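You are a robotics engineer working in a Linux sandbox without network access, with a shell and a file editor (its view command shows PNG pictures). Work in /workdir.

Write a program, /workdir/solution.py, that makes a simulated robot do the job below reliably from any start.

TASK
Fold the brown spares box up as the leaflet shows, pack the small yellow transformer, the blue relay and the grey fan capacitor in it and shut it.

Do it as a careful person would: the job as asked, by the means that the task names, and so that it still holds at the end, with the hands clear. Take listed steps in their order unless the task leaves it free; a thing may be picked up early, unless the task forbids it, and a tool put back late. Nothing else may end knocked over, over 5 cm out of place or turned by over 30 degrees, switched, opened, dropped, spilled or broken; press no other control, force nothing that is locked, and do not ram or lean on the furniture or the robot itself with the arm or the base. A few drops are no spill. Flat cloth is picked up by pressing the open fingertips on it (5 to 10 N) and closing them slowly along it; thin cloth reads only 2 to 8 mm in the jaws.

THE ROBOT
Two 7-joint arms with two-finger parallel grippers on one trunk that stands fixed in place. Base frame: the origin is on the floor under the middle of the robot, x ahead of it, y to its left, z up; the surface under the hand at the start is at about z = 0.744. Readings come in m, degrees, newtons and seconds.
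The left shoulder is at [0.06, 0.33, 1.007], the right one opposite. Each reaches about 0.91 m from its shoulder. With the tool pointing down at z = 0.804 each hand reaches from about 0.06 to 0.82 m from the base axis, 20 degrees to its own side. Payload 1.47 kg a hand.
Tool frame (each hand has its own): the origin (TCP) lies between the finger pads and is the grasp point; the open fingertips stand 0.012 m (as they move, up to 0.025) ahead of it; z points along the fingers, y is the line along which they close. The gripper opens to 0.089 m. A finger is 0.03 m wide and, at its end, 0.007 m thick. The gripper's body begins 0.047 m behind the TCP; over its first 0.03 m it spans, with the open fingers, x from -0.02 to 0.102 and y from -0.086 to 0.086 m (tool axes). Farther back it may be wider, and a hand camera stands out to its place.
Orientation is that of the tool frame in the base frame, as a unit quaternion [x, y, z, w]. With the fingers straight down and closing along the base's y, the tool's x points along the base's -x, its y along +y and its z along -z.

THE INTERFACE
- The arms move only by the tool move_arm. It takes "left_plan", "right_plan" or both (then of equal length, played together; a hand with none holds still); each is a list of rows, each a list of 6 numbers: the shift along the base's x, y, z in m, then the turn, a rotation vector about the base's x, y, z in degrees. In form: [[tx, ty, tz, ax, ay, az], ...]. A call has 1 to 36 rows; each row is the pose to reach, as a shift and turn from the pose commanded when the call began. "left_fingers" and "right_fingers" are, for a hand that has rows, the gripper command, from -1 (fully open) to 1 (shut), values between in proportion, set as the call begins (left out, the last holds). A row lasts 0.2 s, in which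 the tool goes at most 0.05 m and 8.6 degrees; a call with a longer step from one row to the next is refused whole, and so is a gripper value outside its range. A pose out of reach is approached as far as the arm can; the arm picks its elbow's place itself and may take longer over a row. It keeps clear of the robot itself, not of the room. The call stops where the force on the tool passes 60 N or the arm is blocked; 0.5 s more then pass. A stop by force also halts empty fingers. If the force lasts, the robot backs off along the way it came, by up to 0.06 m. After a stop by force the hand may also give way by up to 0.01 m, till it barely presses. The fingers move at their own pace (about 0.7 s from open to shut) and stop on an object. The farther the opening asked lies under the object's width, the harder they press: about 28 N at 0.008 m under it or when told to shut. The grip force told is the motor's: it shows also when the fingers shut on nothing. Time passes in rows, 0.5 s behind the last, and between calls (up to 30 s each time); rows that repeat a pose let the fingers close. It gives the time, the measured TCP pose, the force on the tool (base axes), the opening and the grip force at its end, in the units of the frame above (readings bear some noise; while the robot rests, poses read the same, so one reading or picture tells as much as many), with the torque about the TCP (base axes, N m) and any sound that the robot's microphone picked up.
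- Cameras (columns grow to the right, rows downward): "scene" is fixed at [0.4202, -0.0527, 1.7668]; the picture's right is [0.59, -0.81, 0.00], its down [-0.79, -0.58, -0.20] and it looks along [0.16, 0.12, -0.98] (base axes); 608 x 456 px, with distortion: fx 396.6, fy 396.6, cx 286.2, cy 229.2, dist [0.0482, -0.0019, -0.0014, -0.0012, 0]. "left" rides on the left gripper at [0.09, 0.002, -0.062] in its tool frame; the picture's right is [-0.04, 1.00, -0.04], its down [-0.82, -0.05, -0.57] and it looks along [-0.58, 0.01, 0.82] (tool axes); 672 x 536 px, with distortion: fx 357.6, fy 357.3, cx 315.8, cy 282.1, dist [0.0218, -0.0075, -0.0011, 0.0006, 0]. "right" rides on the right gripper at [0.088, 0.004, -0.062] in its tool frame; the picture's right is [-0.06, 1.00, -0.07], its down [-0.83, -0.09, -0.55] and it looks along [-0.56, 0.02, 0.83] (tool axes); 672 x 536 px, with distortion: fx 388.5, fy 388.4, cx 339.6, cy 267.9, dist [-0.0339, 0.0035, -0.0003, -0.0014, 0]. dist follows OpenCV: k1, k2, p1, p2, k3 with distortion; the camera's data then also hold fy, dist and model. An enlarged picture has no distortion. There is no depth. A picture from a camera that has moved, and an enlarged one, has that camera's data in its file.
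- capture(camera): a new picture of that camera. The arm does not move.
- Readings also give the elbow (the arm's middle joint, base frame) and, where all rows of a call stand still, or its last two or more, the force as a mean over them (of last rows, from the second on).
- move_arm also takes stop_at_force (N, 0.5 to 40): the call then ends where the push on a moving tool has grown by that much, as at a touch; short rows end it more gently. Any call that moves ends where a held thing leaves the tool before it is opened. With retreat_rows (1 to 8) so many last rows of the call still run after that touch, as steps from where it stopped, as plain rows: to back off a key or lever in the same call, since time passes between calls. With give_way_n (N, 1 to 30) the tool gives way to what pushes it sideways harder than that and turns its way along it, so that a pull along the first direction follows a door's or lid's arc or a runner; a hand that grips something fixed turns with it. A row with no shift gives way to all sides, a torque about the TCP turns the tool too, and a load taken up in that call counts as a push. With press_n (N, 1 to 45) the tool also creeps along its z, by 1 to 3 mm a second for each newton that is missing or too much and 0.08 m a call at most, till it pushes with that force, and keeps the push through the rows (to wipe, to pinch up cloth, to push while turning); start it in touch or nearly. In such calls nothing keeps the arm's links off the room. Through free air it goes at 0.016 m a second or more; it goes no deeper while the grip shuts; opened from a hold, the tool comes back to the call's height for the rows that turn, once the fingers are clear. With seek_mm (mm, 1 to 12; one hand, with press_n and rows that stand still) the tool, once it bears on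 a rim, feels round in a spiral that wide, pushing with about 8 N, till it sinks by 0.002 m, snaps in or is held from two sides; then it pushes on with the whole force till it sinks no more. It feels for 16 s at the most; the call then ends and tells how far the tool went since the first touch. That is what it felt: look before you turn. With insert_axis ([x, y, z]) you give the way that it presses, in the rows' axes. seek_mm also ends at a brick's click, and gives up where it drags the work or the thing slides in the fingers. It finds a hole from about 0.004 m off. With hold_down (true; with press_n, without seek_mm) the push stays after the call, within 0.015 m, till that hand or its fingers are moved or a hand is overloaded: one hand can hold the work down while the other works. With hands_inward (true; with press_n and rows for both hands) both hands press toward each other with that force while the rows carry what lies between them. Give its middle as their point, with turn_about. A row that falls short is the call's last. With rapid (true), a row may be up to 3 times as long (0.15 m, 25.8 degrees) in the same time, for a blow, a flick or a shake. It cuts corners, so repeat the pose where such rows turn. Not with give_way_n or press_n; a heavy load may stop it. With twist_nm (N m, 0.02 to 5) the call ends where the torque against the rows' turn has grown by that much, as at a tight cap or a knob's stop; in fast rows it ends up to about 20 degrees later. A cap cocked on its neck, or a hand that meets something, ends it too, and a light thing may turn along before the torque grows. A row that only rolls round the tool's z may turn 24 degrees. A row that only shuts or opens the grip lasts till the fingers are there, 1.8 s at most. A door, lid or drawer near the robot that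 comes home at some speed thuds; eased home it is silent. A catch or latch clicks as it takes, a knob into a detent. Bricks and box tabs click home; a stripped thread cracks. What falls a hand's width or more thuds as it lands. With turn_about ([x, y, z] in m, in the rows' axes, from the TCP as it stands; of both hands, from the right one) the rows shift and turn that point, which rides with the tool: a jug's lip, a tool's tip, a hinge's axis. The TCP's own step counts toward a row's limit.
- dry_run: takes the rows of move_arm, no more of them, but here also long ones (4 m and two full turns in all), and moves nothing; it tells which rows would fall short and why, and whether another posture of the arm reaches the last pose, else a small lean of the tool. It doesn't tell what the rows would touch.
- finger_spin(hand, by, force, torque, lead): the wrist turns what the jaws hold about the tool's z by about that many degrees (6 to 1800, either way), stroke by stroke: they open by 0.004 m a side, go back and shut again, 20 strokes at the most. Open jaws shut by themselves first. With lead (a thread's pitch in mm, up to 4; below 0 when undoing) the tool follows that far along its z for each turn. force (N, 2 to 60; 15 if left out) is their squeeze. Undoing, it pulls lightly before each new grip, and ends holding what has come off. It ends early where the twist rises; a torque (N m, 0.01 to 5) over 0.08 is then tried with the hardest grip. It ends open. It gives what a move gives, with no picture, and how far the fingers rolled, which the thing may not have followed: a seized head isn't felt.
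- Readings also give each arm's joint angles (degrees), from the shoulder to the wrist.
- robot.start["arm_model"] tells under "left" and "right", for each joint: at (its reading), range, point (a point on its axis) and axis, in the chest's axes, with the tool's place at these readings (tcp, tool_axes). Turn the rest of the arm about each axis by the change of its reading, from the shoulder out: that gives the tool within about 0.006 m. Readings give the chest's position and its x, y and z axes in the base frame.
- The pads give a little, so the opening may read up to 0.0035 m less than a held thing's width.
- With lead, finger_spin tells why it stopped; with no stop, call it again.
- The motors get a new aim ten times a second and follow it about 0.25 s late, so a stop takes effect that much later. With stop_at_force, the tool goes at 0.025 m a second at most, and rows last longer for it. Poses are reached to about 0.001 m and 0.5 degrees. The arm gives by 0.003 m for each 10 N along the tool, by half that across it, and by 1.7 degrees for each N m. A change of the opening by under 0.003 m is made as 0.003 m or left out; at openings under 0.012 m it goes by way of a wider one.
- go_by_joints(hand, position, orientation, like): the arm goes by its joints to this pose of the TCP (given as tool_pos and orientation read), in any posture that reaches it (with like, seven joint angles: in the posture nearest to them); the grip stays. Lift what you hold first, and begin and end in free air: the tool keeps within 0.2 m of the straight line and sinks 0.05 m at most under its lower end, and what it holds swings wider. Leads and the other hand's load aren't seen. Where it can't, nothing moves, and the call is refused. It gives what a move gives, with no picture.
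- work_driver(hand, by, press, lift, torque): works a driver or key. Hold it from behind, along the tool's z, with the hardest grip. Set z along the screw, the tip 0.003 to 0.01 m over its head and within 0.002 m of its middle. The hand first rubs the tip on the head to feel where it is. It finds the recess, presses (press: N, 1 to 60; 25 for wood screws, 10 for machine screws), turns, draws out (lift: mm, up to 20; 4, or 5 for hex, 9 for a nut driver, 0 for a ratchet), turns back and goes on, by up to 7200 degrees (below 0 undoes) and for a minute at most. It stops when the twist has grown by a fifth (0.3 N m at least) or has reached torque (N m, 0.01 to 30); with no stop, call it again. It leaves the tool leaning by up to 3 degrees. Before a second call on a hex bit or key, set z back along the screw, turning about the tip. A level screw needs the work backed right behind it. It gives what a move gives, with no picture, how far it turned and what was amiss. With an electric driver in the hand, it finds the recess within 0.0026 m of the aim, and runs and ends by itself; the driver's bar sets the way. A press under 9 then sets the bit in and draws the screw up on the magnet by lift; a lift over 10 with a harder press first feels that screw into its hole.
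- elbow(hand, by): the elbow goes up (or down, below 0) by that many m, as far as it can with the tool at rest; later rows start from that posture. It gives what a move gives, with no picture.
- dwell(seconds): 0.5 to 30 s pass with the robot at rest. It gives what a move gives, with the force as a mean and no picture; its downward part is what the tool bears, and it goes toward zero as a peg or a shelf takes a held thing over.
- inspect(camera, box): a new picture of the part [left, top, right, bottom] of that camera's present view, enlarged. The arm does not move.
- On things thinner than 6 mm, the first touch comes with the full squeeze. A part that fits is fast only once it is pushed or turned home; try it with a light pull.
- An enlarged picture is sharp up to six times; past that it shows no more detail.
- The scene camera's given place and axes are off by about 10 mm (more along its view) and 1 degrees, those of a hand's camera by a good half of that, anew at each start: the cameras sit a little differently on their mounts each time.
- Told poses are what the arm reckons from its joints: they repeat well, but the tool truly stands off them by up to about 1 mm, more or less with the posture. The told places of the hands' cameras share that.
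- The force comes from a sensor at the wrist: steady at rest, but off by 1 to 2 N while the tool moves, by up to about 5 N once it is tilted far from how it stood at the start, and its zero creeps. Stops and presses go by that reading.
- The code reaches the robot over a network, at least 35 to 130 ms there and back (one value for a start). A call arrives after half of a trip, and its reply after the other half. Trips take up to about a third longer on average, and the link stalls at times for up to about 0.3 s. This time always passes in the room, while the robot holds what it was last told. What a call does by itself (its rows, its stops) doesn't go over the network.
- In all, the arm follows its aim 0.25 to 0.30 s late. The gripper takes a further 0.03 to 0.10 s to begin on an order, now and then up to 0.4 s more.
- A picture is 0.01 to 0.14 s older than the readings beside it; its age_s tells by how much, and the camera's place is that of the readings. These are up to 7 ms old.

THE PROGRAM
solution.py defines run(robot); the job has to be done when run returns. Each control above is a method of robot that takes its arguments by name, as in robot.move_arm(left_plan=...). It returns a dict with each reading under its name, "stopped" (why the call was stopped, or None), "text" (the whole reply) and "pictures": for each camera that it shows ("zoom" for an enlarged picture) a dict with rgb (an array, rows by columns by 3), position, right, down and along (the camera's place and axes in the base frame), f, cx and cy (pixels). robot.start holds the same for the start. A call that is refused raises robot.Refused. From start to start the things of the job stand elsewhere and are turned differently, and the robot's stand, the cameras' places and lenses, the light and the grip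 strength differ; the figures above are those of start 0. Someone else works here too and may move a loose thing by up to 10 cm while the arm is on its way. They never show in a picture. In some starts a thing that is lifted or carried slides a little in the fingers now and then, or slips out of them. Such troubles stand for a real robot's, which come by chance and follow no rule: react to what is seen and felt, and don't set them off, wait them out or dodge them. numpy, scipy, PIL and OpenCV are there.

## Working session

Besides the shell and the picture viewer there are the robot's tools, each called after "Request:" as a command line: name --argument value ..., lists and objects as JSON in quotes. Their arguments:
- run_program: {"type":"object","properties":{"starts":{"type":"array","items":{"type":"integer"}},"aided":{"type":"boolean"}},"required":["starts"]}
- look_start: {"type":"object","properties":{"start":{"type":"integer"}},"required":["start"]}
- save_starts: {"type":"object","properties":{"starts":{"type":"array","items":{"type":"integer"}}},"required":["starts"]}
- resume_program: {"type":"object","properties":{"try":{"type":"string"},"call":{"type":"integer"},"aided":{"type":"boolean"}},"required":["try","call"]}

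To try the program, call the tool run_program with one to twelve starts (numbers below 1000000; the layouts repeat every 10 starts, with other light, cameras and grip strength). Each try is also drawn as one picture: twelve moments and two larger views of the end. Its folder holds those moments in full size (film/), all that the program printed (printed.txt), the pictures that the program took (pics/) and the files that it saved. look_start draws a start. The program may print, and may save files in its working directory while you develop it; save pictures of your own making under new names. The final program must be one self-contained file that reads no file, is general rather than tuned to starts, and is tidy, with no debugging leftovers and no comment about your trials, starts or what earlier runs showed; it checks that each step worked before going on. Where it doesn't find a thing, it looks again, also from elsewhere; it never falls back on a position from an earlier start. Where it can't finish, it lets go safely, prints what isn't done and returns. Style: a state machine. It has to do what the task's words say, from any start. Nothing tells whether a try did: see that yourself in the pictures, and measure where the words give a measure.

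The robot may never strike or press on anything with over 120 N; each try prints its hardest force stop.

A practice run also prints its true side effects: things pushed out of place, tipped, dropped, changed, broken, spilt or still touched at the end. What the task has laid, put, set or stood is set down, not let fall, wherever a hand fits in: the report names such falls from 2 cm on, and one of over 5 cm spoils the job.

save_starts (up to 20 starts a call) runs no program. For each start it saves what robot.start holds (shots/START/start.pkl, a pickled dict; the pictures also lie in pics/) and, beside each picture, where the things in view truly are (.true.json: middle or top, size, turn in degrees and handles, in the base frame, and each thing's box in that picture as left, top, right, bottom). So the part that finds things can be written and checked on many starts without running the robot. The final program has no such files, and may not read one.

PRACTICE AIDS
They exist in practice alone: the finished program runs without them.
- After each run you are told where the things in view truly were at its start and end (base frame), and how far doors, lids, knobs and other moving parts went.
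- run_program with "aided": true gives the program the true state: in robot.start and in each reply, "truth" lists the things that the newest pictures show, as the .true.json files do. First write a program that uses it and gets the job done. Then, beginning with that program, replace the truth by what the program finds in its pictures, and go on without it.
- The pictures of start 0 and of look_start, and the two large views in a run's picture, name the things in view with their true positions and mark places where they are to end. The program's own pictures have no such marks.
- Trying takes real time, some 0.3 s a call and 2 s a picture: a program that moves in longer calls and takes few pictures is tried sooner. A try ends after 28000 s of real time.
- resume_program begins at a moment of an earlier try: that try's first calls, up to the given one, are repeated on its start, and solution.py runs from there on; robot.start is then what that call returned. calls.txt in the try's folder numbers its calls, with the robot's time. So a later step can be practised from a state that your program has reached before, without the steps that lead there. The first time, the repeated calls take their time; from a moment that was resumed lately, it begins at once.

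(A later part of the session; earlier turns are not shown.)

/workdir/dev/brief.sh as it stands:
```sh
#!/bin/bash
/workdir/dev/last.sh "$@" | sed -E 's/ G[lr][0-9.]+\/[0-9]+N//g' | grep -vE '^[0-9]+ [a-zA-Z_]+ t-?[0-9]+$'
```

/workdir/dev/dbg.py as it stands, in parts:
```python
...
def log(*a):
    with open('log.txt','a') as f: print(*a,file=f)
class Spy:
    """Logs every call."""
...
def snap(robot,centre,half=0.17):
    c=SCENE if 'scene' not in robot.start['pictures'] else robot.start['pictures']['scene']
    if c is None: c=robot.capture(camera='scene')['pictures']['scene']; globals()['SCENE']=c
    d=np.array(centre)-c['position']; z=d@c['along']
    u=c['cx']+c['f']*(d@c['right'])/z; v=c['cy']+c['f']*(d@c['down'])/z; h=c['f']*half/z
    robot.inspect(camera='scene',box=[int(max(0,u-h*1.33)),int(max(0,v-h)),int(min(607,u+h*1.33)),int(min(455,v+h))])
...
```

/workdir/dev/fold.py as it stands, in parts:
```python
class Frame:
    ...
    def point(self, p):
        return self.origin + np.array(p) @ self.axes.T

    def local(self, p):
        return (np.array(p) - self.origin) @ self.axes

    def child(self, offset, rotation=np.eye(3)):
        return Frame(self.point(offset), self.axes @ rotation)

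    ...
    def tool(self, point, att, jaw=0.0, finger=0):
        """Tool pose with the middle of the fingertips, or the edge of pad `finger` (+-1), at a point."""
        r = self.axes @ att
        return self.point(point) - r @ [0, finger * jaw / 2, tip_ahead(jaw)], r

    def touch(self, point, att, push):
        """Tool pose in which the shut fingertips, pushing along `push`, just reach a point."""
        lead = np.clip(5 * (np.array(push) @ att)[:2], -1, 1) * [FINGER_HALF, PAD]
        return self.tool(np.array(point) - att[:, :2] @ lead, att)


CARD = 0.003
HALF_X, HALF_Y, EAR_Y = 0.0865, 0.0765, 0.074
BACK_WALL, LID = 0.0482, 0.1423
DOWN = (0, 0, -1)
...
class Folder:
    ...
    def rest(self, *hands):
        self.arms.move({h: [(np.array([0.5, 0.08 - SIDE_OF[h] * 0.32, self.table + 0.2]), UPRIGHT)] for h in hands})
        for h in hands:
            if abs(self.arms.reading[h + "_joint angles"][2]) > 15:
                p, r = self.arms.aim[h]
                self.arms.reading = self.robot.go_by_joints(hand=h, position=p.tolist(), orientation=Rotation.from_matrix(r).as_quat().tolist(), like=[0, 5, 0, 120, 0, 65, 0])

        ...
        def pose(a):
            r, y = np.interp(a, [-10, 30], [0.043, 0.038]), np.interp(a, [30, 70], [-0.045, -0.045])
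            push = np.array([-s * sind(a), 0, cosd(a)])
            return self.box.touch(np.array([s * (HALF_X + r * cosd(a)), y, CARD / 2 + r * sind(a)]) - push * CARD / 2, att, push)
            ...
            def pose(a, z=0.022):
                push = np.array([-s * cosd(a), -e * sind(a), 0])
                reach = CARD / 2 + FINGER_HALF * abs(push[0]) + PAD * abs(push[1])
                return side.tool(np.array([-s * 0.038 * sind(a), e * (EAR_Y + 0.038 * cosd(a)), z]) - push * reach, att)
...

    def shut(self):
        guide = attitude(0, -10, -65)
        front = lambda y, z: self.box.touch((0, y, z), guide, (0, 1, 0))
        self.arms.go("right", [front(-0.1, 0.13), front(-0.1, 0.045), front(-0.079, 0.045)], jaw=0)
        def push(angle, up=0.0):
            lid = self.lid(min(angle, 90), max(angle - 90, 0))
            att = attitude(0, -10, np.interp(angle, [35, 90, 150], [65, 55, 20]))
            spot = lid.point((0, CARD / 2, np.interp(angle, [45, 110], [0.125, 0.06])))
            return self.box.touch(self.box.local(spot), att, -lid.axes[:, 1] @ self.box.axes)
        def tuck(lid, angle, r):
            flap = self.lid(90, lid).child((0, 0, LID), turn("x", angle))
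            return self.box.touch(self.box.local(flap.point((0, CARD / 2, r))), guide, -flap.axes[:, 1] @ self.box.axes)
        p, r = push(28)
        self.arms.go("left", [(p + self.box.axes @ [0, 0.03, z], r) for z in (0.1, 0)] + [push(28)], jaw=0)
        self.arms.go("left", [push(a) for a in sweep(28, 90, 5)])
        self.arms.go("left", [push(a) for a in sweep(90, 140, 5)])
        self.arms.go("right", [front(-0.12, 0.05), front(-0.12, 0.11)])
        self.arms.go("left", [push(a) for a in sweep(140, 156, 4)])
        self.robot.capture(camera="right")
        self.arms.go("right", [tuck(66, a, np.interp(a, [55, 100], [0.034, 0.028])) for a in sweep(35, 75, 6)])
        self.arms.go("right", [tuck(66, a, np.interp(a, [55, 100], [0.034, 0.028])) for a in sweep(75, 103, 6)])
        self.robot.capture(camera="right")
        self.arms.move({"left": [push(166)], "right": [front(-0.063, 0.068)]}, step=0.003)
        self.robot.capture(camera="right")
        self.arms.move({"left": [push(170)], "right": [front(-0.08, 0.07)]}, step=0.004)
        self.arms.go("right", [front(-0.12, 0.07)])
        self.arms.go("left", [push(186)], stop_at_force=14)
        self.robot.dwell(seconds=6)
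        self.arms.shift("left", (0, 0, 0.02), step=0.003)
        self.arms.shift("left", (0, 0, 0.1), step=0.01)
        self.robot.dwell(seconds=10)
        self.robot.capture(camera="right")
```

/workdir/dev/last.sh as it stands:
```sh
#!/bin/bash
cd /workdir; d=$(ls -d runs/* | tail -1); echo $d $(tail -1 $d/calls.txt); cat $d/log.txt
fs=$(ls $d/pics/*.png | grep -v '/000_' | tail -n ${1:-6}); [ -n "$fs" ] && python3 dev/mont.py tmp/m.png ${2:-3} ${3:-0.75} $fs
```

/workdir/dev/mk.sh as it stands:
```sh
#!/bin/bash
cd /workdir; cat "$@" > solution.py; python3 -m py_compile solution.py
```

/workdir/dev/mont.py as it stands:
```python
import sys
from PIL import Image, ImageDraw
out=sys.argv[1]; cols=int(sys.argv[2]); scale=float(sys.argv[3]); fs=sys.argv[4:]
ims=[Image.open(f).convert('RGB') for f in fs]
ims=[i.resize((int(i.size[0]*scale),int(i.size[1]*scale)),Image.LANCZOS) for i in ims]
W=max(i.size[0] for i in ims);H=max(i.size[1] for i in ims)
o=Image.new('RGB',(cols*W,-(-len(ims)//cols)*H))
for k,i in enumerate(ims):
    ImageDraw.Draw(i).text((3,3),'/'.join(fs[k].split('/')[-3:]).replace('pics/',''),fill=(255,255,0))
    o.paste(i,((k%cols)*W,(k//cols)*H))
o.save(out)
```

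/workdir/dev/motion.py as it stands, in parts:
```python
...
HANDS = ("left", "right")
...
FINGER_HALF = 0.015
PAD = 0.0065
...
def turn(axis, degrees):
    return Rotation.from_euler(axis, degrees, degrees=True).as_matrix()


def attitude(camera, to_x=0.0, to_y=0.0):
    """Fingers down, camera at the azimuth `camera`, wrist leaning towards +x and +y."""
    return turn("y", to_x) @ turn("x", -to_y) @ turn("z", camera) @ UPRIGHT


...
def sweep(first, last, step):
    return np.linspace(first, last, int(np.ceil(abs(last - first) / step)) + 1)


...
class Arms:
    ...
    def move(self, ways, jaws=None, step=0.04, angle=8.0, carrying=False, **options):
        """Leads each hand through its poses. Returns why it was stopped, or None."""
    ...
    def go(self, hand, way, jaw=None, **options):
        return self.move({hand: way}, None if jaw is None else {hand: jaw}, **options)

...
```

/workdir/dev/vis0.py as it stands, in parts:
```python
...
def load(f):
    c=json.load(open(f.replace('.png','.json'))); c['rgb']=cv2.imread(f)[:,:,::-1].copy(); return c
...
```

View /workdir/tmp/m.png

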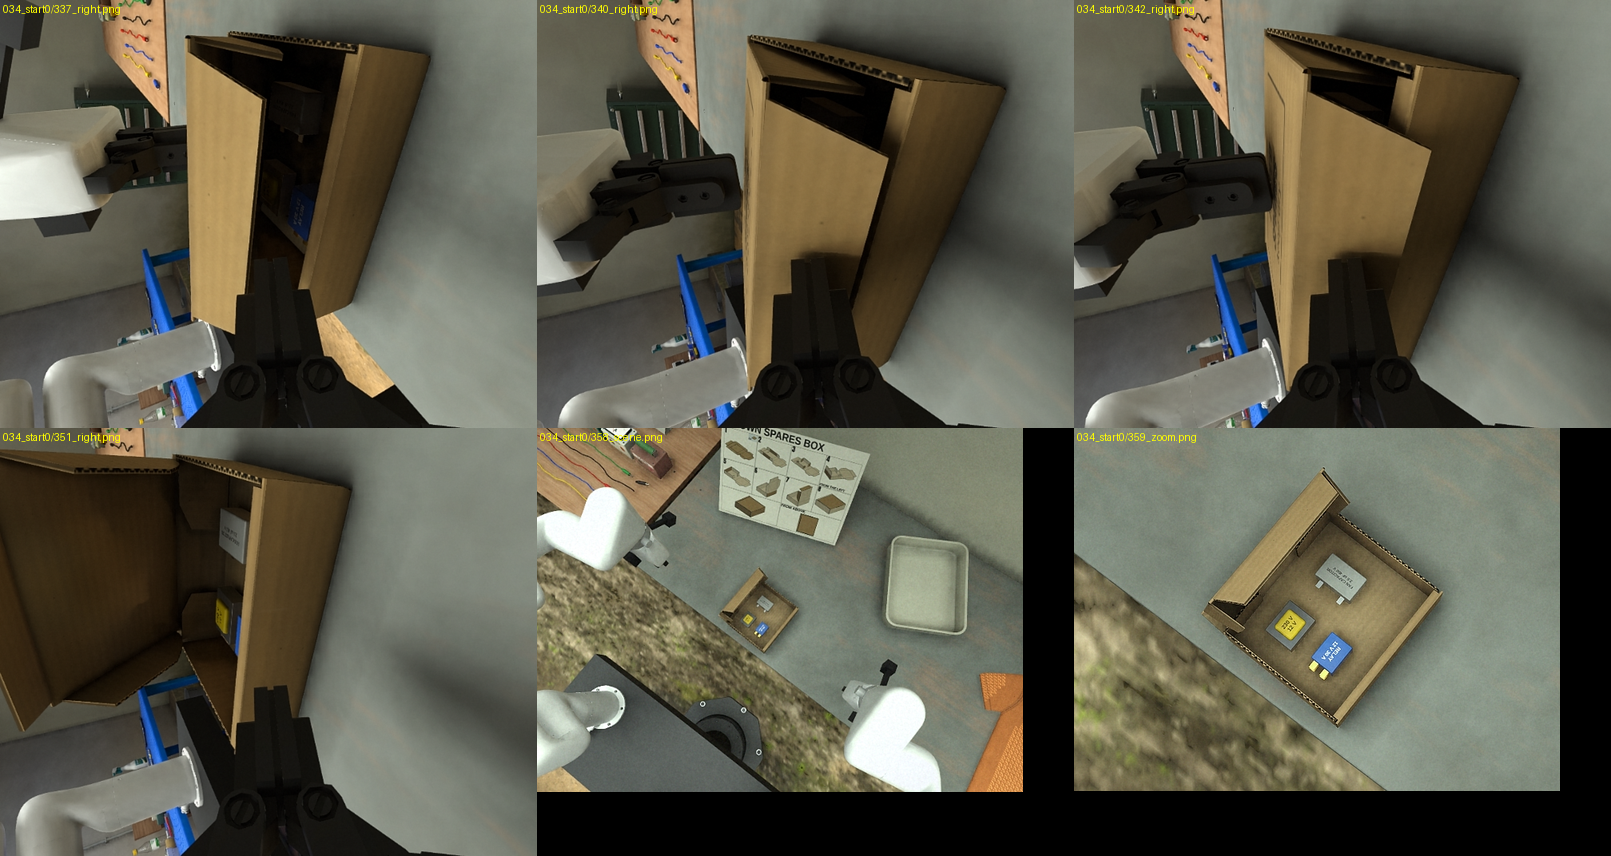

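```bash
cd /workdir
python3 - <<'E'
s=open('/workdir/dev/fold.py').read()
c=s.index('    def shut(')
s=s[:c]+'''    def shut(self):
        front = lambda y, z, lean=-40: self.box.touch((0, y, z), attitude(0, -10, lean), (0, 1, 0))
        self.arms.go("right", [front(-0.1, 0.13), front(-0.1, 0.03), front(-0.079, 0.03)], jaw=0)
        def push(angle):
            lid = self.lid(min(angle, 90), max(angle - 90, 0))
            att = attitude(0, -10, np.interp(angle, [35, 90, 150], [65, 55, 45]))
            spot = lid.point((0, CARD / 2, np.interp(angle, [45, 110], [0.125, 0.1])))
            return self.box.touch(self.box.local(spot), att, -lid.axes[:, 1] @ self.box.axes)
        def tuck(lid, angle, r=0.025):
            flap = self.lid(90, lid).child((0, 0, LID), turn("x", angle))
            return front(*self.box.local(flap.point((0, CARD / 2, r)))[1:], -18)
        p, r = push(28)
        self.arms.go("left", [(p + self.box.axes @ [0, 0.03, z], r) for z in (0.1, 0)] + [push(28)], jaw=0)
        self.arms.go("left", [push(a) for a in sweep(28, 90, 5)])
        self.arms.go("left", [push(a) for a in sweep(90, 135, 5)])
        self.arms.go("right", [front(-0.12, 0.04), front(-0.12, 0.16, -18), tuck(45, 10)])
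        self.arms.move({"left": [push(a) for a in sweep(135, 147, 4)], "right": [tuck(a, 10) for a in sweep(45, 57, 4)]})
        self.arms.go("right", [tuck(57, 56), tuck(60, 62)])
        self.robot.capture(camera="right")
        back = lambda y, z: self.box.touch((0, y, z), attitude(0, -10, 40), (0, -1, 0))
        self.arms.go("left", [back(0.02, 0.14), back(0.1, 0.1), back(0.1, 0.04), back(0.078, 0.04)])
        self.arms.go("right", [tuck(l, f) for l, f in zip(np.linspace(60, 64, 6), np.linspace(62, 90, 6))])
        self.arms.go("right", [tuck(l, f) for l, f in zip(np.linspace(64, 69, 6), np.linspace(90, 106, 6))])
        self.robot.capture(camera="right")
        self.arms.go("right", [tuck(73, 106), front(-0.062, 0.058, -18)], step=0.003)
        self.robot.capture(camera="right")
        self.arms.go("right", [front(-0.08, 0.06, -18)], step=0.003)
        top = lambda z: self.box.touch((0, -0.052, z), attitude(0, -10, -5), DOWN)
        self.arms.go("right", [front(-0.08, 0.11, -18), top(0.11)])
        self.arms.go("right", [top(0.06)], stop_at_force=14)
        self.arms.go("right", [top(0.04)], stop_at_force=10)
        self.robot.dwell(seconds=6)
        self.arms.go("right", [top(0.11)], step=0.006)
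        self.robot.dwell(seconds=10)
        self.arms.go("left", [back(0.1, 0.04)], step=0.004)
        self.robot.dwell(seconds=10)
        self.arms.go("left", [back(0.1, 0.12)])
        self.robot.capture(camera="right")
'''
open('/workdir/dev/fold.py','w').write(s)
E
cat > dev/e5.py <<'E'
def run(robot):
    robot=Spy(robot); f=Folder(robot); a=f.arms
    try:
        f.shut()
        f.rest(*HANDS)
        for i in range(4): robot.dwell(seconds=30)
    except Trouble as e: log('TROUBLE',e)
    snap(robot,f.box.origin,0.12)
E
dev/mk.sh dev/motion.py dev/dbg.py dev/fold.py dev/e5.py
```

```text
(no output)
```

Request:
resume_program --try "runs/034_start0" --call 271 --aided true

```text
start 0: the program ran to its end; ended at 791 s after 32 calls; force stops 0; side effects: none; picture: runs/035_start0/film.png
truly, at the start (base frame, m): brown spares box middle [0.628, 0.159, 0.745], turned 2.0 degrees; small yellow transformer middle [0.524, -0.102, 0.754], turned -86.0 degrees; brown spares box inside top [0.628, 0.161, 0.747], turned 2.0 degrees; blue relay middle [0.61, -0.086, 0.755], turned 155.0 degrees; grey fan capacitor middle [0.753, -0.02, 0.753], turned 65.0 degrees; brown spares box left side middle [0.517, 0.155, 0.745], turned to 0.0 degrees (shut 90.0, open 0.0); brown spares box left back ear middle [0.514, 0.255, 0.745], turned to 0.0 degrees (shut 90.0, open 0.0); brown spares box left front ear middle [0.521, 0.053, 0.745], turned to -0.0 degrees (shut 90.0, open 0.0); brown spares box left lid wing middle [0.521, 0.354, 0.745], turned to 0.0 degrees (shut 90.0, open 0.0); brown spares box back wall middle [0.624, 0.26, 0.745], turned to -0.0 degrees (shut 90.0, open 0.0); brown spares box inner wall middle [0.633, 0.004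, 0.745], turned to 0.0 degrees (shut 90.0, open 0.0); brown spares box front wall middle [0.631, 0.058, 0.745], turned to -0.0 degrees (shut 90.0, open 0.0); brown spares box lid middle [0.621, 0.355, 0.745], turned to 0.0 degrees (shut 90.0, open 0.0); brown spares box wall top middle [0.632, 0.031, 0.745], turned to -0.0 degrees (shut 90.0, open 0.0); brown spares box lid flap middle [0.618, 0.446, 0.745], turned to 0.0 degrees (shut 90.0, open 0.0); brown spares box right side middle [0.738, 0.163, 0.745], turned to 0.0 degrees (shut 90.0, open 0.0)
truly, at the end (base frame, m): brown spares box middle [0.563, 0.067, 0.745], turned -3.0 degrees; small yellow transformer middle [0.529, 0.099, 0.757], turned -3.0 degrees; brown spares box inside top [0.563, 0.069, 0.747], turned -3.0 degrees; blue relay middle [0.526, 0.044, 0.758], turned 177.0 degrees; grey fan capacitor middle [0.599, 0.086, 0.756], turned 87.0 degrees; brown spares box lid middle [0.568, 0.169, 0.854], turned to 43.5 degrees (shut 90.0, open 0.0); brown spares box left lid wing middle [0.487, 0.155, 0.855], turned to 94.6 degrees (shut 90.0, open 0.0); brown spares box lid flap middle [0.567, 0.147, 0.935], turned to 56.6 degrees (shut 90.0, open 0.0); brown spares box wall top middle [0.559, -0.006, 0.794], turned to 84.5 degrees (shut 90.0, open 0.0); brown spares box front wall middle [0.559, -0.009, 0.769], turned to 89.4 degrees (shut 90.0, open 0.0); brown spares box inner wall middle [0.559, -0.002, 0.77], turned to 94.6 degrees (shut 90.0, open 0.0); brown spares box right lid wing middle [0.648, 0.147, 0.855], turned to 95.1 degrees (shut 90.0, open 0.0); brown spares box back wall middle [0.568, 0.159, 0.764], turned to 50.5 degrees (shut 90.0, open 0.0); brown spares box left back ear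 middle [0.508, 0.144, 0.769], turned to 89.4 degrees (shut 90.0, open 0.0); brown spares box right back ear middle [0.626, 0.138, 0.769], turned to 89.4 degrees (shut 90.0, open 0.0); brown spares box left side middle [0.477, 0.072, 0.769], turned to 90.2 degrees (shut 90.0, open 0.0)
truly, parts that move: brown spares box left side turns from 90 (shut) to 0 (open) degrees: 0 at the start, 0 to 90.3 on the way, 90.2 at the end; brown spares box left back ear turns from 90 (shut) to 0 (open) degrees: 0 at the start, 0 to 93.2 on the way, 89.4 at the end; brown spares box left front ear turns from 90 (shut) to 0 (open) degrees: -0 at the start, -0 to -0 on the way, -0 at the end; brown spares box left lid wing turns from 90 (shut) to 0 (open) degrees: 0 at the start, 0 to 162.5 on the way, 94.6 at the end; brown spares box back wall turns from 90 (shut) to 0 (open) degrees: -0 at the start, -0 to 90.6 on the way, 50.5 at the end; brown spares box inner wall turns from 90 (shut) to 0 (open) degrees: 0 at the start, 0 to 94.9 on the way, 94.6 at the end; brown spares box front wall turns from 90 (shut) to 0 (open) degrees: -0 at the start, -0 to 89.5 on the way, 89.4 at the end; brown spares box lid turns from 90 (shut) to 0 (open) degrees: 0 at the start, 0 to 79.5 on the way, 43.5 at the end
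```

```bash
cd /workdir && dev/brief.sh 6 3 0.8
```

```text
runs/035_start0 303 790.5 s inspect
1 moveR t600 LS90 RS90 LBE93 RBE91 FW89 WT84 IW95 BW41 FL56 LW95 box(564,90,745)y0t0
2 moveL t603 RW95
3 moveL t607 BW87 LID5
4 moveL t609 FW90 BW91 LID44 box(565,87,745)y-1t0 Fl(0.7,0.6,1.3) Fr(0.1,-1.4,0.6)
5 moveR t612 box(565,86,745)y-1t0 Fl(-0.2,1.0,1.3)
6 moveLR t613 FW89 LID53 box(566,79,745)y-2t0 Fl(0.4,0.8,1.6)
7 moveR t614 BW90 LID61 FL65 box(566,83,745)y-2t0
8 capt t-1 RFE90
9 moveL t617 FL64 box(566,84,745)y-1t0
10 moveR t619 BW88 LID69 FL78 box(566,88,745)y-1t0 Fl(-0.1,2.0,0.4) Fr(0.6,-2.2,1.3)
11 moveR t621 LBE91 RBE90 BW86 LID77 FL84 box(567,89,745)y-1t0 Fl(0.1,5.1,0.8) Fr(-0.5,-6.1,2.4)
13 moveR t623 LBE89 RBE89 LID80 FL99 box(565,89,745)y-2t0 Fl(0.4,4.6,0.3) Fr(0.8,-4.3,0.9)
14 capt t-1 LID79
15 moveR t625 LID78 FL72 box(565,85,745)y-2t0
16 moveR t627 BW64 LID44 FL57 box(563,68,745)y-3t0
17 moveR t630 BW63
19 dwel t638 box(563,67,745)y-3t0
22 moveL t654 BW50
```

View /workdir/tmp/m.png

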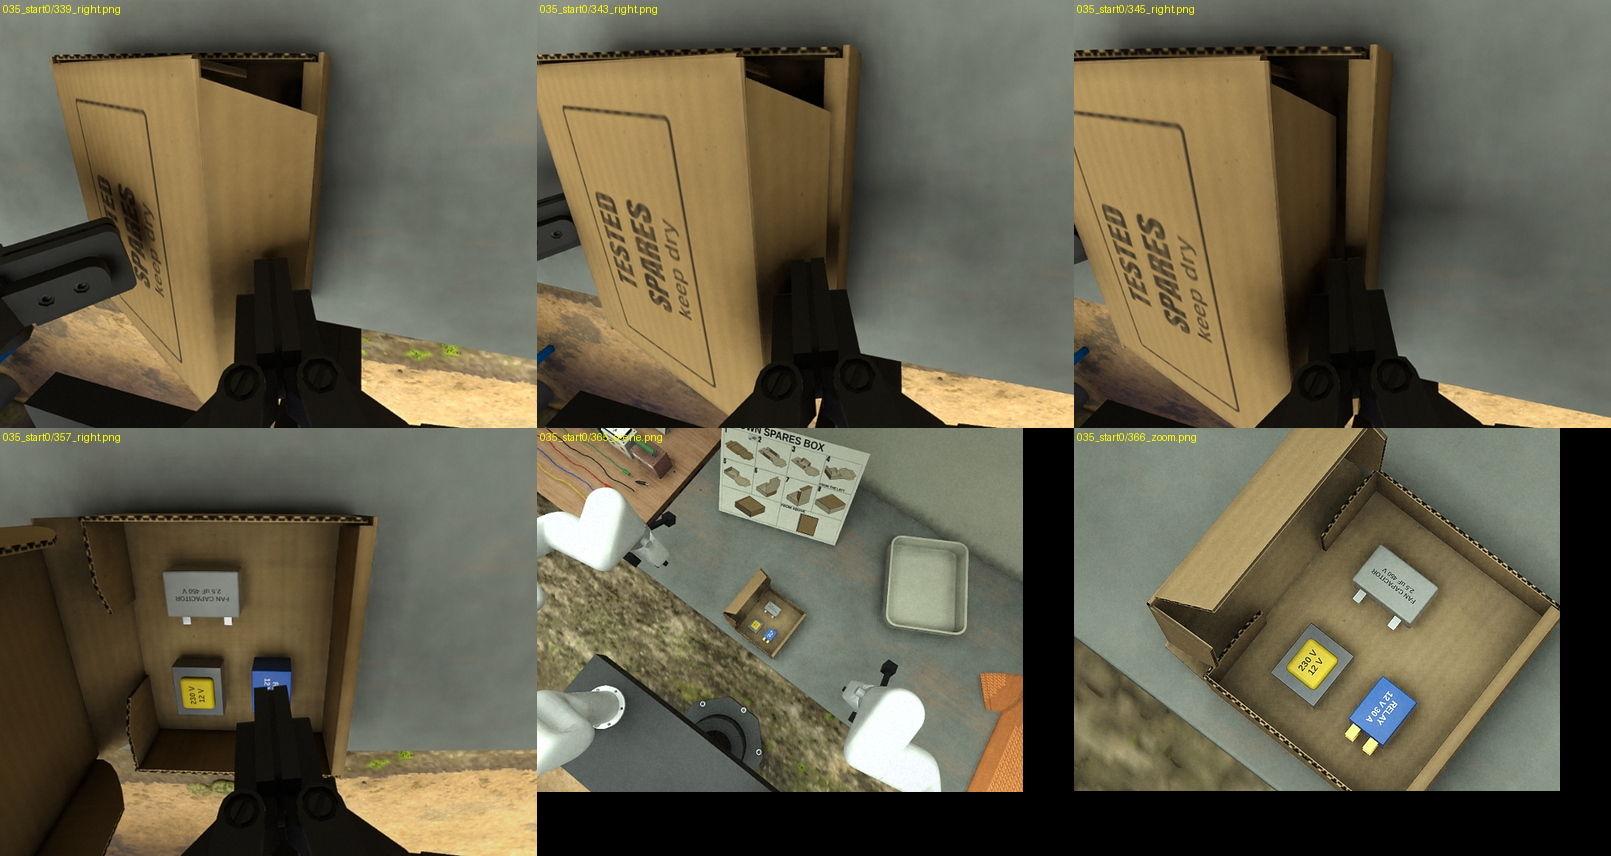

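```bash
cd /workdir && python3 - <<'E'
s=open('/workdir/dev/fold.py').read()
c=s.index('    def shut(')
s=s.replace('''

CARD = 0.003''','''
    def bear(self, point, att, push):
        """Like touch, but the middle of the fingertips stays over the point while they roll."""
        rise = np.abs(np.array(push) @ att)[:2] @ [FINGER_HALF, PAD]
        return self.tool(np.array(point) - rise * np.array(push), att)


CARD = 0.003''')
c=s.index('    def shut(')
s=s[:c]+'''    def shut(self):
        front = lambda y, z, lean=-28: self.box.touch((0, y, z), attitude(0, 0, lean), (0, 1, 0))
        self.arms.go("right", [front(-0.1, 0.13, -40), front(-0.1, 0.03, -40), front(-0.078, 0.03, -40)], jaw=0)
        def push(angle):
            lid = self.lid(min(angle, 90), max(angle - 90, 0))
            att = attitude(0, -10, np.interp(angle, [35, 90, 150], [65, 55, 45]))
            spot = lid.point((0, CARD / 2, np.interp(angle, [45, 120, 150], [0.125, 0.102, 0.1])))
            return self.box.bear(self.box.local(spot), att, -lid.axes[:, 1] @ self.box.axes)
        def tuck(lid, angle, more=0.0, r=0.021):
            flap = self.lid(90, lid).child((0, 0, LID), turn("x", angle))
            _, y, z = self.box.local(flap.point((0, CARD / 2, r)))
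            return front(y + more, z)
        lag = lambda: log("lag", *[(self.arms.pose(h)[0] - self.arms.aim[h][0]) * 1000 for h in HANDS])
        p, r = push(28)
        self.arms.go("left", [(p + self.box.axes @ [0, 0.03, z], r) for z in (0.1, 0)] + [push(28)], jaw=0)
        self.arms.go("left", [push(a) for a in sweep(28, 90, 5)])
        self.arms.go("left", [push(a) for a in sweep(90, 135, 5)])
        self.arms.go("right", [front(-0.12, 0.04, -40), front(-0.12, 0.16), tuck(45, 10)])
        self.arms.move({"left": [push(a) for a in sweep(135, 147, 4)], "right": [tuck(a, 10) for a in sweep(45, 57, 4)]})
        self.arms.go("right", [tuck(57, 56), tuck(60, 62)])
        self.robot.capture(camera="right")
        back = lambda y, z: self.box.touch((0, y, z), attitude(0, 0, 40), (0, -1, 0))
        self.arms.go("left", [back(0.02, 0.14), back(0.1, 0.1), back(0.1, 0.04), back(0.077, 0.04)])
        self.arms.go("right", [tuck(l, f) for l, f in zip(np.linspace(60, 64, 6), np.linspace(62, 90, 6))]); lag()
        self.arms.go("right", [tuck(l, f, 0.002) for l, f in zip(np.linspace(64, 69, 6), np.linspace(90, 106, 6))]); lag()
        self.robot.capture(camera="right")
        self.arms.go("right", [tuck(73, 106, 0.002), tuck(77, 104, 0.002), front(-0.061, 0.059)], step=0.003); lag()
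        self.robot.capture(camera="right")
        self.arms.go("right", [front(-0.08, 0.059)], step=0.003)
        top = lambda z: self.box.touch((0, -0.052, z), attitude(0, 0, -5), DOWN)
        self.arms.go("right", [front(-0.08, 0.1), top(0.1)])
        self.arms.go("right", [top(0.06)], stop_at_force=14)
        self.arms.go("right", [top(0.04)], stop_at_force=10)
        self.robot.dwell(seconds=6)
        self.arms.go("right", [top(0.11)], step=0.006)
        self.robot.dwell(seconds=10)
        self.arms.go("left", [back(0.1, 0.04)], step=0.004)
        self.robot.dwell(seconds=10)
        self.arms.go("left", [back(0.1, 0.12)])
        self.robot.capture(camera="right")
'''
open('/workdir/dev/fold.py','w').write(s)
E
dev/mk.sh dev/motion.py dev/dbg.py dev/fold.py dev/e5.py
```

```text
(no output)
```

Request:
resume_program --try "runs/034_start0" --call 271 --aided true

```text
start 0: the program ran to its end; ended at 793 s after 32 calls; force stops 0; side effects: none; picture: runs/036_start0/film.png
truly, at the start (base frame, m): brown spares box middle [0.628, 0.159, 0.745], turned 2.0 degrees; small yellow transformer middle [0.524, -0.102, 0.754], turned -86.0 degrees; brown spares box inside top [0.628, 0.161, 0.747], turned 2.0 degrees; blue relay middle [0.61, -0.086, 0.755], turned 155.0 degrees; grey fan capacitor middle [0.753, -0.02, 0.753], turned 65.0 degrees; brown spares box left side middle [0.517, 0.155, 0.745], turned to 0.0 degrees (shut 90.0, open 0.0); brown spares box left back ear middle [0.514, 0.255, 0.745], turned to 0.0 degrees (shut 90.0, open 0.0); brown spares box left front ear middle [0.521, 0.053, 0.745], turned to -0.0 degrees (shut 90.0, open 0.0); brown spares box left lid wing middle [0.521, 0.354, 0.745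], turned to 0.0 degrees (shut 90.0, open 0.0); brown spares box back wall middle [0.624, 0.26, 0.745], turned to -0.0 degrees (shut 90.0, open 0.0); brown spares box inner wall middle [0.633, 0.004, 0.745], turned to 0.0 degrees (shut 90.0, open 0.0); brown spares box front wall middle [0.631, 0.058, 0.745], turned to -0.0 degrees (shut 90.0, open 0.0); brown spares box lid middle [0.621, 0.355, 0.745], turned to 0.0 degrees (shut 90.0, open 0.0); brown spares box wall top middle [0.632, 0.031, 0.745], turned to -0.0 degrees (shut 90.0, open 0.0); brown spares box lid flap middle [0.618, 0.446, 0.745], turned to 0.0 degrees (shut 90.0, open 0.0); brown spares box right side middle [0.738, 0.163, 0.745], turned to 0.0 degrees (shut 90.0, open 0.0)
truly, at the end (base frame, m): brown spares box middle [0.563, 0.085, 0.745], turned 0.0 degrees; brown spares box inside top [0.563, 0.086, 0.747], turned 0.0 degrees; brown spares box left back ear middle [0.503, 0.158, 0.769], turned to 89.4 degrees (shut 90.0, open 0.0); brown spares box wall top middle [0.563, 0.011, 0.794], turned to 84.3 degrees (shut 90.0, open 0.0); brown spares box back wall middle [0.563, 0.162, 0.769], turned to 87.6 degrees (shut 90.0, open 0.0); brown spares box front wall middle [0.563, 0.008, 0.769], turned to 89.4 degrees (shut 90.0, open 0.0); brown spares box inner wall middle [0.563, 0.015, 0.77], turned to 94.9 degrees (shut 90.0, open 0.0); brown spares box lid flap middle [0.563, 0.02, 0.767], turned to 84.5 degrees (shut 90.0, open 0.0); brown spares box right back ear middle [0.622, 0.158, 0.769], turned to 89.4 degrees (shut 90.0, open 0.0); brown spares box lid middle [0.563, 0.092, 0.79], turned to 95.1 degrees (shut 90.0, open 0.0); brown spares box left lid wing middle [0.482,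 0.09, 0.771], turned to 94.3 degrees (shut 90.0, open 0.0); brown spares box left side middle [0.477, 0.085, 0.769], turned to 90.2 degrees (shut 90.0, open 0.0); brown spares box right lid wing middle [0.643, 0.09, 0.772], turned to 94.8 degrees (shut 90.0, open 0.0); brown spares box right side middle [0.649, 0.085, 0.769], turned to 90.3 degrees (shut 90.0, open 0.0); black plug middle [0.714, 0.726, 0.749], turned 24.0 degrees
truly, parts that move: brown spares box left side turns from 90 (shut) to 0 (open) degrees: 0 at the start, 0 to 90.2 on the way, 90.2 at the end; brown spares box left back ear turns from 90 (shut) to 0 (open) degrees: 0 at the start, 0 to 92.7 on the way, 89.4 at the end; brown spares box left front ear turns from 90 (shut) to 0 (open) degrees: -0 at the start, -0 to -0 on the way, -0 at the end; brown spares box left lid wing turns from 90 (shut) to 0 (open) degrees: 0 at the start, 0 to 94.7 on the way, 94.3 at the end; brown spares box back wall turns from 90 (shut) to 0 (open) degrees: -0 at the start, -0 to 90.6 on the way, 87.6 at the end; brown spares box inner wall turns from 90 (shut) to 0 (open) degrees: 0 at the start, 0 to 94.9 on the way, 94.9 at the end; brown spares box front wall turns from 90 (shut) to 0 (open) degrees: -0 at the start, -0 to 89.5 on the way, 89.4 at the end; brown spares box lid turns from 90 (shut) to 0 (open) degrees: 0 at the start, 0 to 95.1 on the way, 95.1 at the end
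```

```bash
cd /workdir && dev/brief.sh 6 3 0.7
```

```text
runs/036_start0 303 793.1 s inspect
1 moveR t600 LS90 RS90 LBE93 RBE91 FW89 WT84 IW95 BW41 FL56 LW95 box(564,90,745)y0t0
2 moveL t603 RW95
3 moveL t607 BW87 LID5
4 moveL t609 FW90 BW91 LID44 box(563,88,745)y0t0 Fl(-0.4,0.7,1.4)
5 moveR t612 LID43 box(564,87,745)y0t0 Fl(0.6,0.3,1.8)
6 moveLR t615 FW89 LID54 box(563,84,745)y0t0 Fl(-0.2,0.2,1.9)
7 moveR t616 BW90 LID60 FL63 box(563,85,745)y0t0 Fr(0.7,-0.6,1.4)
8 capt t-1 RFE90
9 moveL t618 box(563,86,745)y0t0
10 moveR t620 BW89 LID66 FL80 box(563,87,745)y0t0 Fl(0.2,2.3,0.7) Fr(0.2,-2.3,1.7)
lag [0.     0.8222 0.0886] [ 1.6    -0.7158  1.8621]
11 moveR t622 BW86 LID73 FL93 box(563,88,745)y0t0 Fl(-0.4,4.6,1.0) Fr(0.1,-5.1,2.4)
lag [0.2    2.8222 0.3886] [ 1.7    -2.5952  2.2188]
12 capt t-1 LID74
13 moveR t625 LBE89 RBE89 LID82 FL92 LW94 box(564,89,745)y1t0 Fl(0.2,5.6,1.4) Fr(0.6,-6.4,1.8)
lag [0.5    3.4222 0.4886] [ 2.6    -3.5682  1.1252]
15 moveR t627 box(563,84,745)y0t0
17 moveR t632 BW87 LID89 FL90
18 moveR t633 BW88 LID95 FL84 box(563,85,745)y0t0 Fr(-1.0,-0.7,6.1)
19 dwel t640 Fr(-0.7,-0.7,6.2)
```

View /workdir/tmp/m.png

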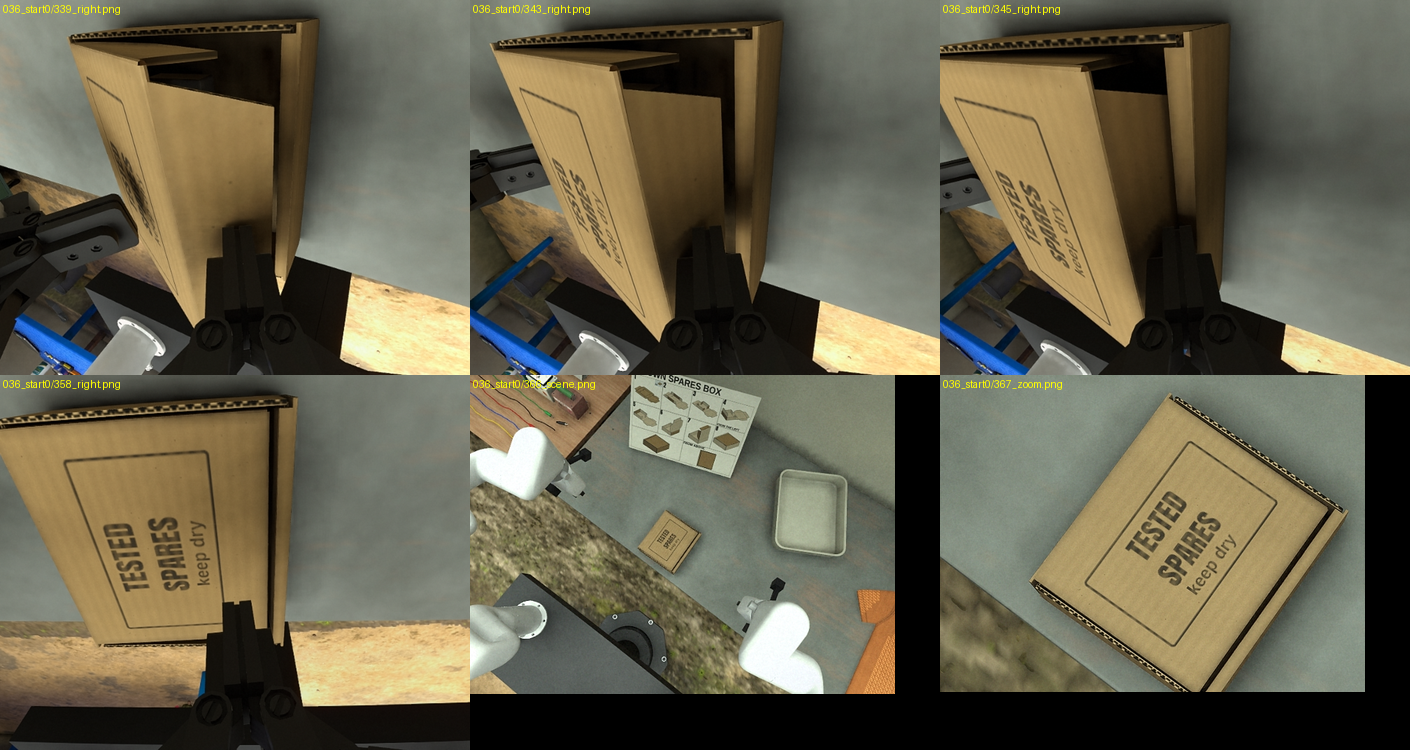

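```bash
cd /workdir
cp dev/fold.py dev/fold_v1.py; python3 - <<'E'
import json,glob,pickle,sys,numpy as np,cv2
sys.path.insert(0,'dev'); from vis0 import *
rows=[]
for n in range(20):
    T={}
    for f in glob.glob(f'shots/{n}/pics/*.true.json'):
        d=json.load(open(f)); d=d if isinstance(d,list) else d.get('things',d)
        for t in d: T[t['name']]=t
    print(n,' | '.join('%s %s t%s h%d'%(k.split()[-1][:3],(np.array(T[k]['size'])*1000).round().astype(int),T[k].get('tilt'),round(1000*np.diff(T[k]['foot_top_z'])[0])) for k in ('small yellow transformer','blue relay','grey fan capacitor') if k in T))
E
python3 - <<'E'
import sys,glob,numpy as np,cv2
sys.path.insert(0,'/workdir/dev')
fs=sorted(glob.glob('/workdir/runs/034_start0/pics/*_right.png'))[2:10]
import subprocess; subprocess.run(['python3','/workdir/dev/mont.py','/workdir/tmp/m.png','3','0.8',fs[1],fs[3],fs[7]])
E
```

```text
0 tra [42 36 21] t0 h21 | rel [44 28 22] t0 h22 | cap [49 39 20] t0 h19
1 tra [40 34 24] t0 h25 | rel [45 29 21] t0 h21 | cap [46 37 20] t0 h21
2 tra [41 35 23] t0 h23 | rel [41 26 22] t0 h22 | cap [50 41 20] t0 h20
3 tra [44 38 22] t0 h22 | rel [40 26 22] t0 h22 | cap [49 40 20] t0 h20
4 tra [44 37 21] t0 h22 | rel [42 27 21] t0 h21 | cap [47 38 19] t0 h19
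5 tra [38 33 23] t0 h24 | rel [44 28 21] t0 h21 | cap [44 36 20] t0 h21
6 tra [41 35 22] t0 h22 | rel [45 29 21] t0 h21 | cap [46 37 18] t0 h18
7 tra [38 33 24] t0 h24 | rel [42 27 20] t0 h20 | cap [46 37 18] t0 h18
8 tra [42 36 22] t0 h21 | rel [46 29 22] t0 h22 | cap [46 37 19] t0 h19
9 tra [44 38 22] t0 h22 | rel [47 30 22] t0 h22 | cap [46 37 19] t0 h19
10 tra [42 36 21] t0 h21 | rel [44 28 22] t0 h22 | cap [49 39 20] t0 h19
11 tra [40 34 24] t0 h25 | rel [45 29 21] t0 h21 | cap [46 37 20] t0 h21
12 tra [41 35 23] t0 h23 | rel [41 26 22] t0 h22 | cap [50 41 20] t0 h20
13 tra [44 38 22] t0 h22 | rel [40 26 22] t0 h22 | cap [49 40 20] t0 h20
14 tra [44 37 21] t0 h22 | rel [42 27 21] t0 h21 | cap [47 38 19] t0 h19
15 tra [38 33 23] t0 h24 | rel [44 28 21] t0 h21 | cap [44 36 20] t0 h21
16 tra [41 35 22] t0 h22 | rel [45 29 21] t0 h21 | cap [46 37 18] t0 h18
17 tra [38 33 24] t0 h24 | rel [42 27 20] t0 h20 | cap [46 37 18] t0 h18
18 tra [42 36 22] t0 h21 | rel [46 29 22] t0 h22 | cap [46 37 19] t0 h19
19 tra [44 38 22] t0 h22 | rel [47 30 22] t0 h22 | cap [46 37 19] t0 h19
```

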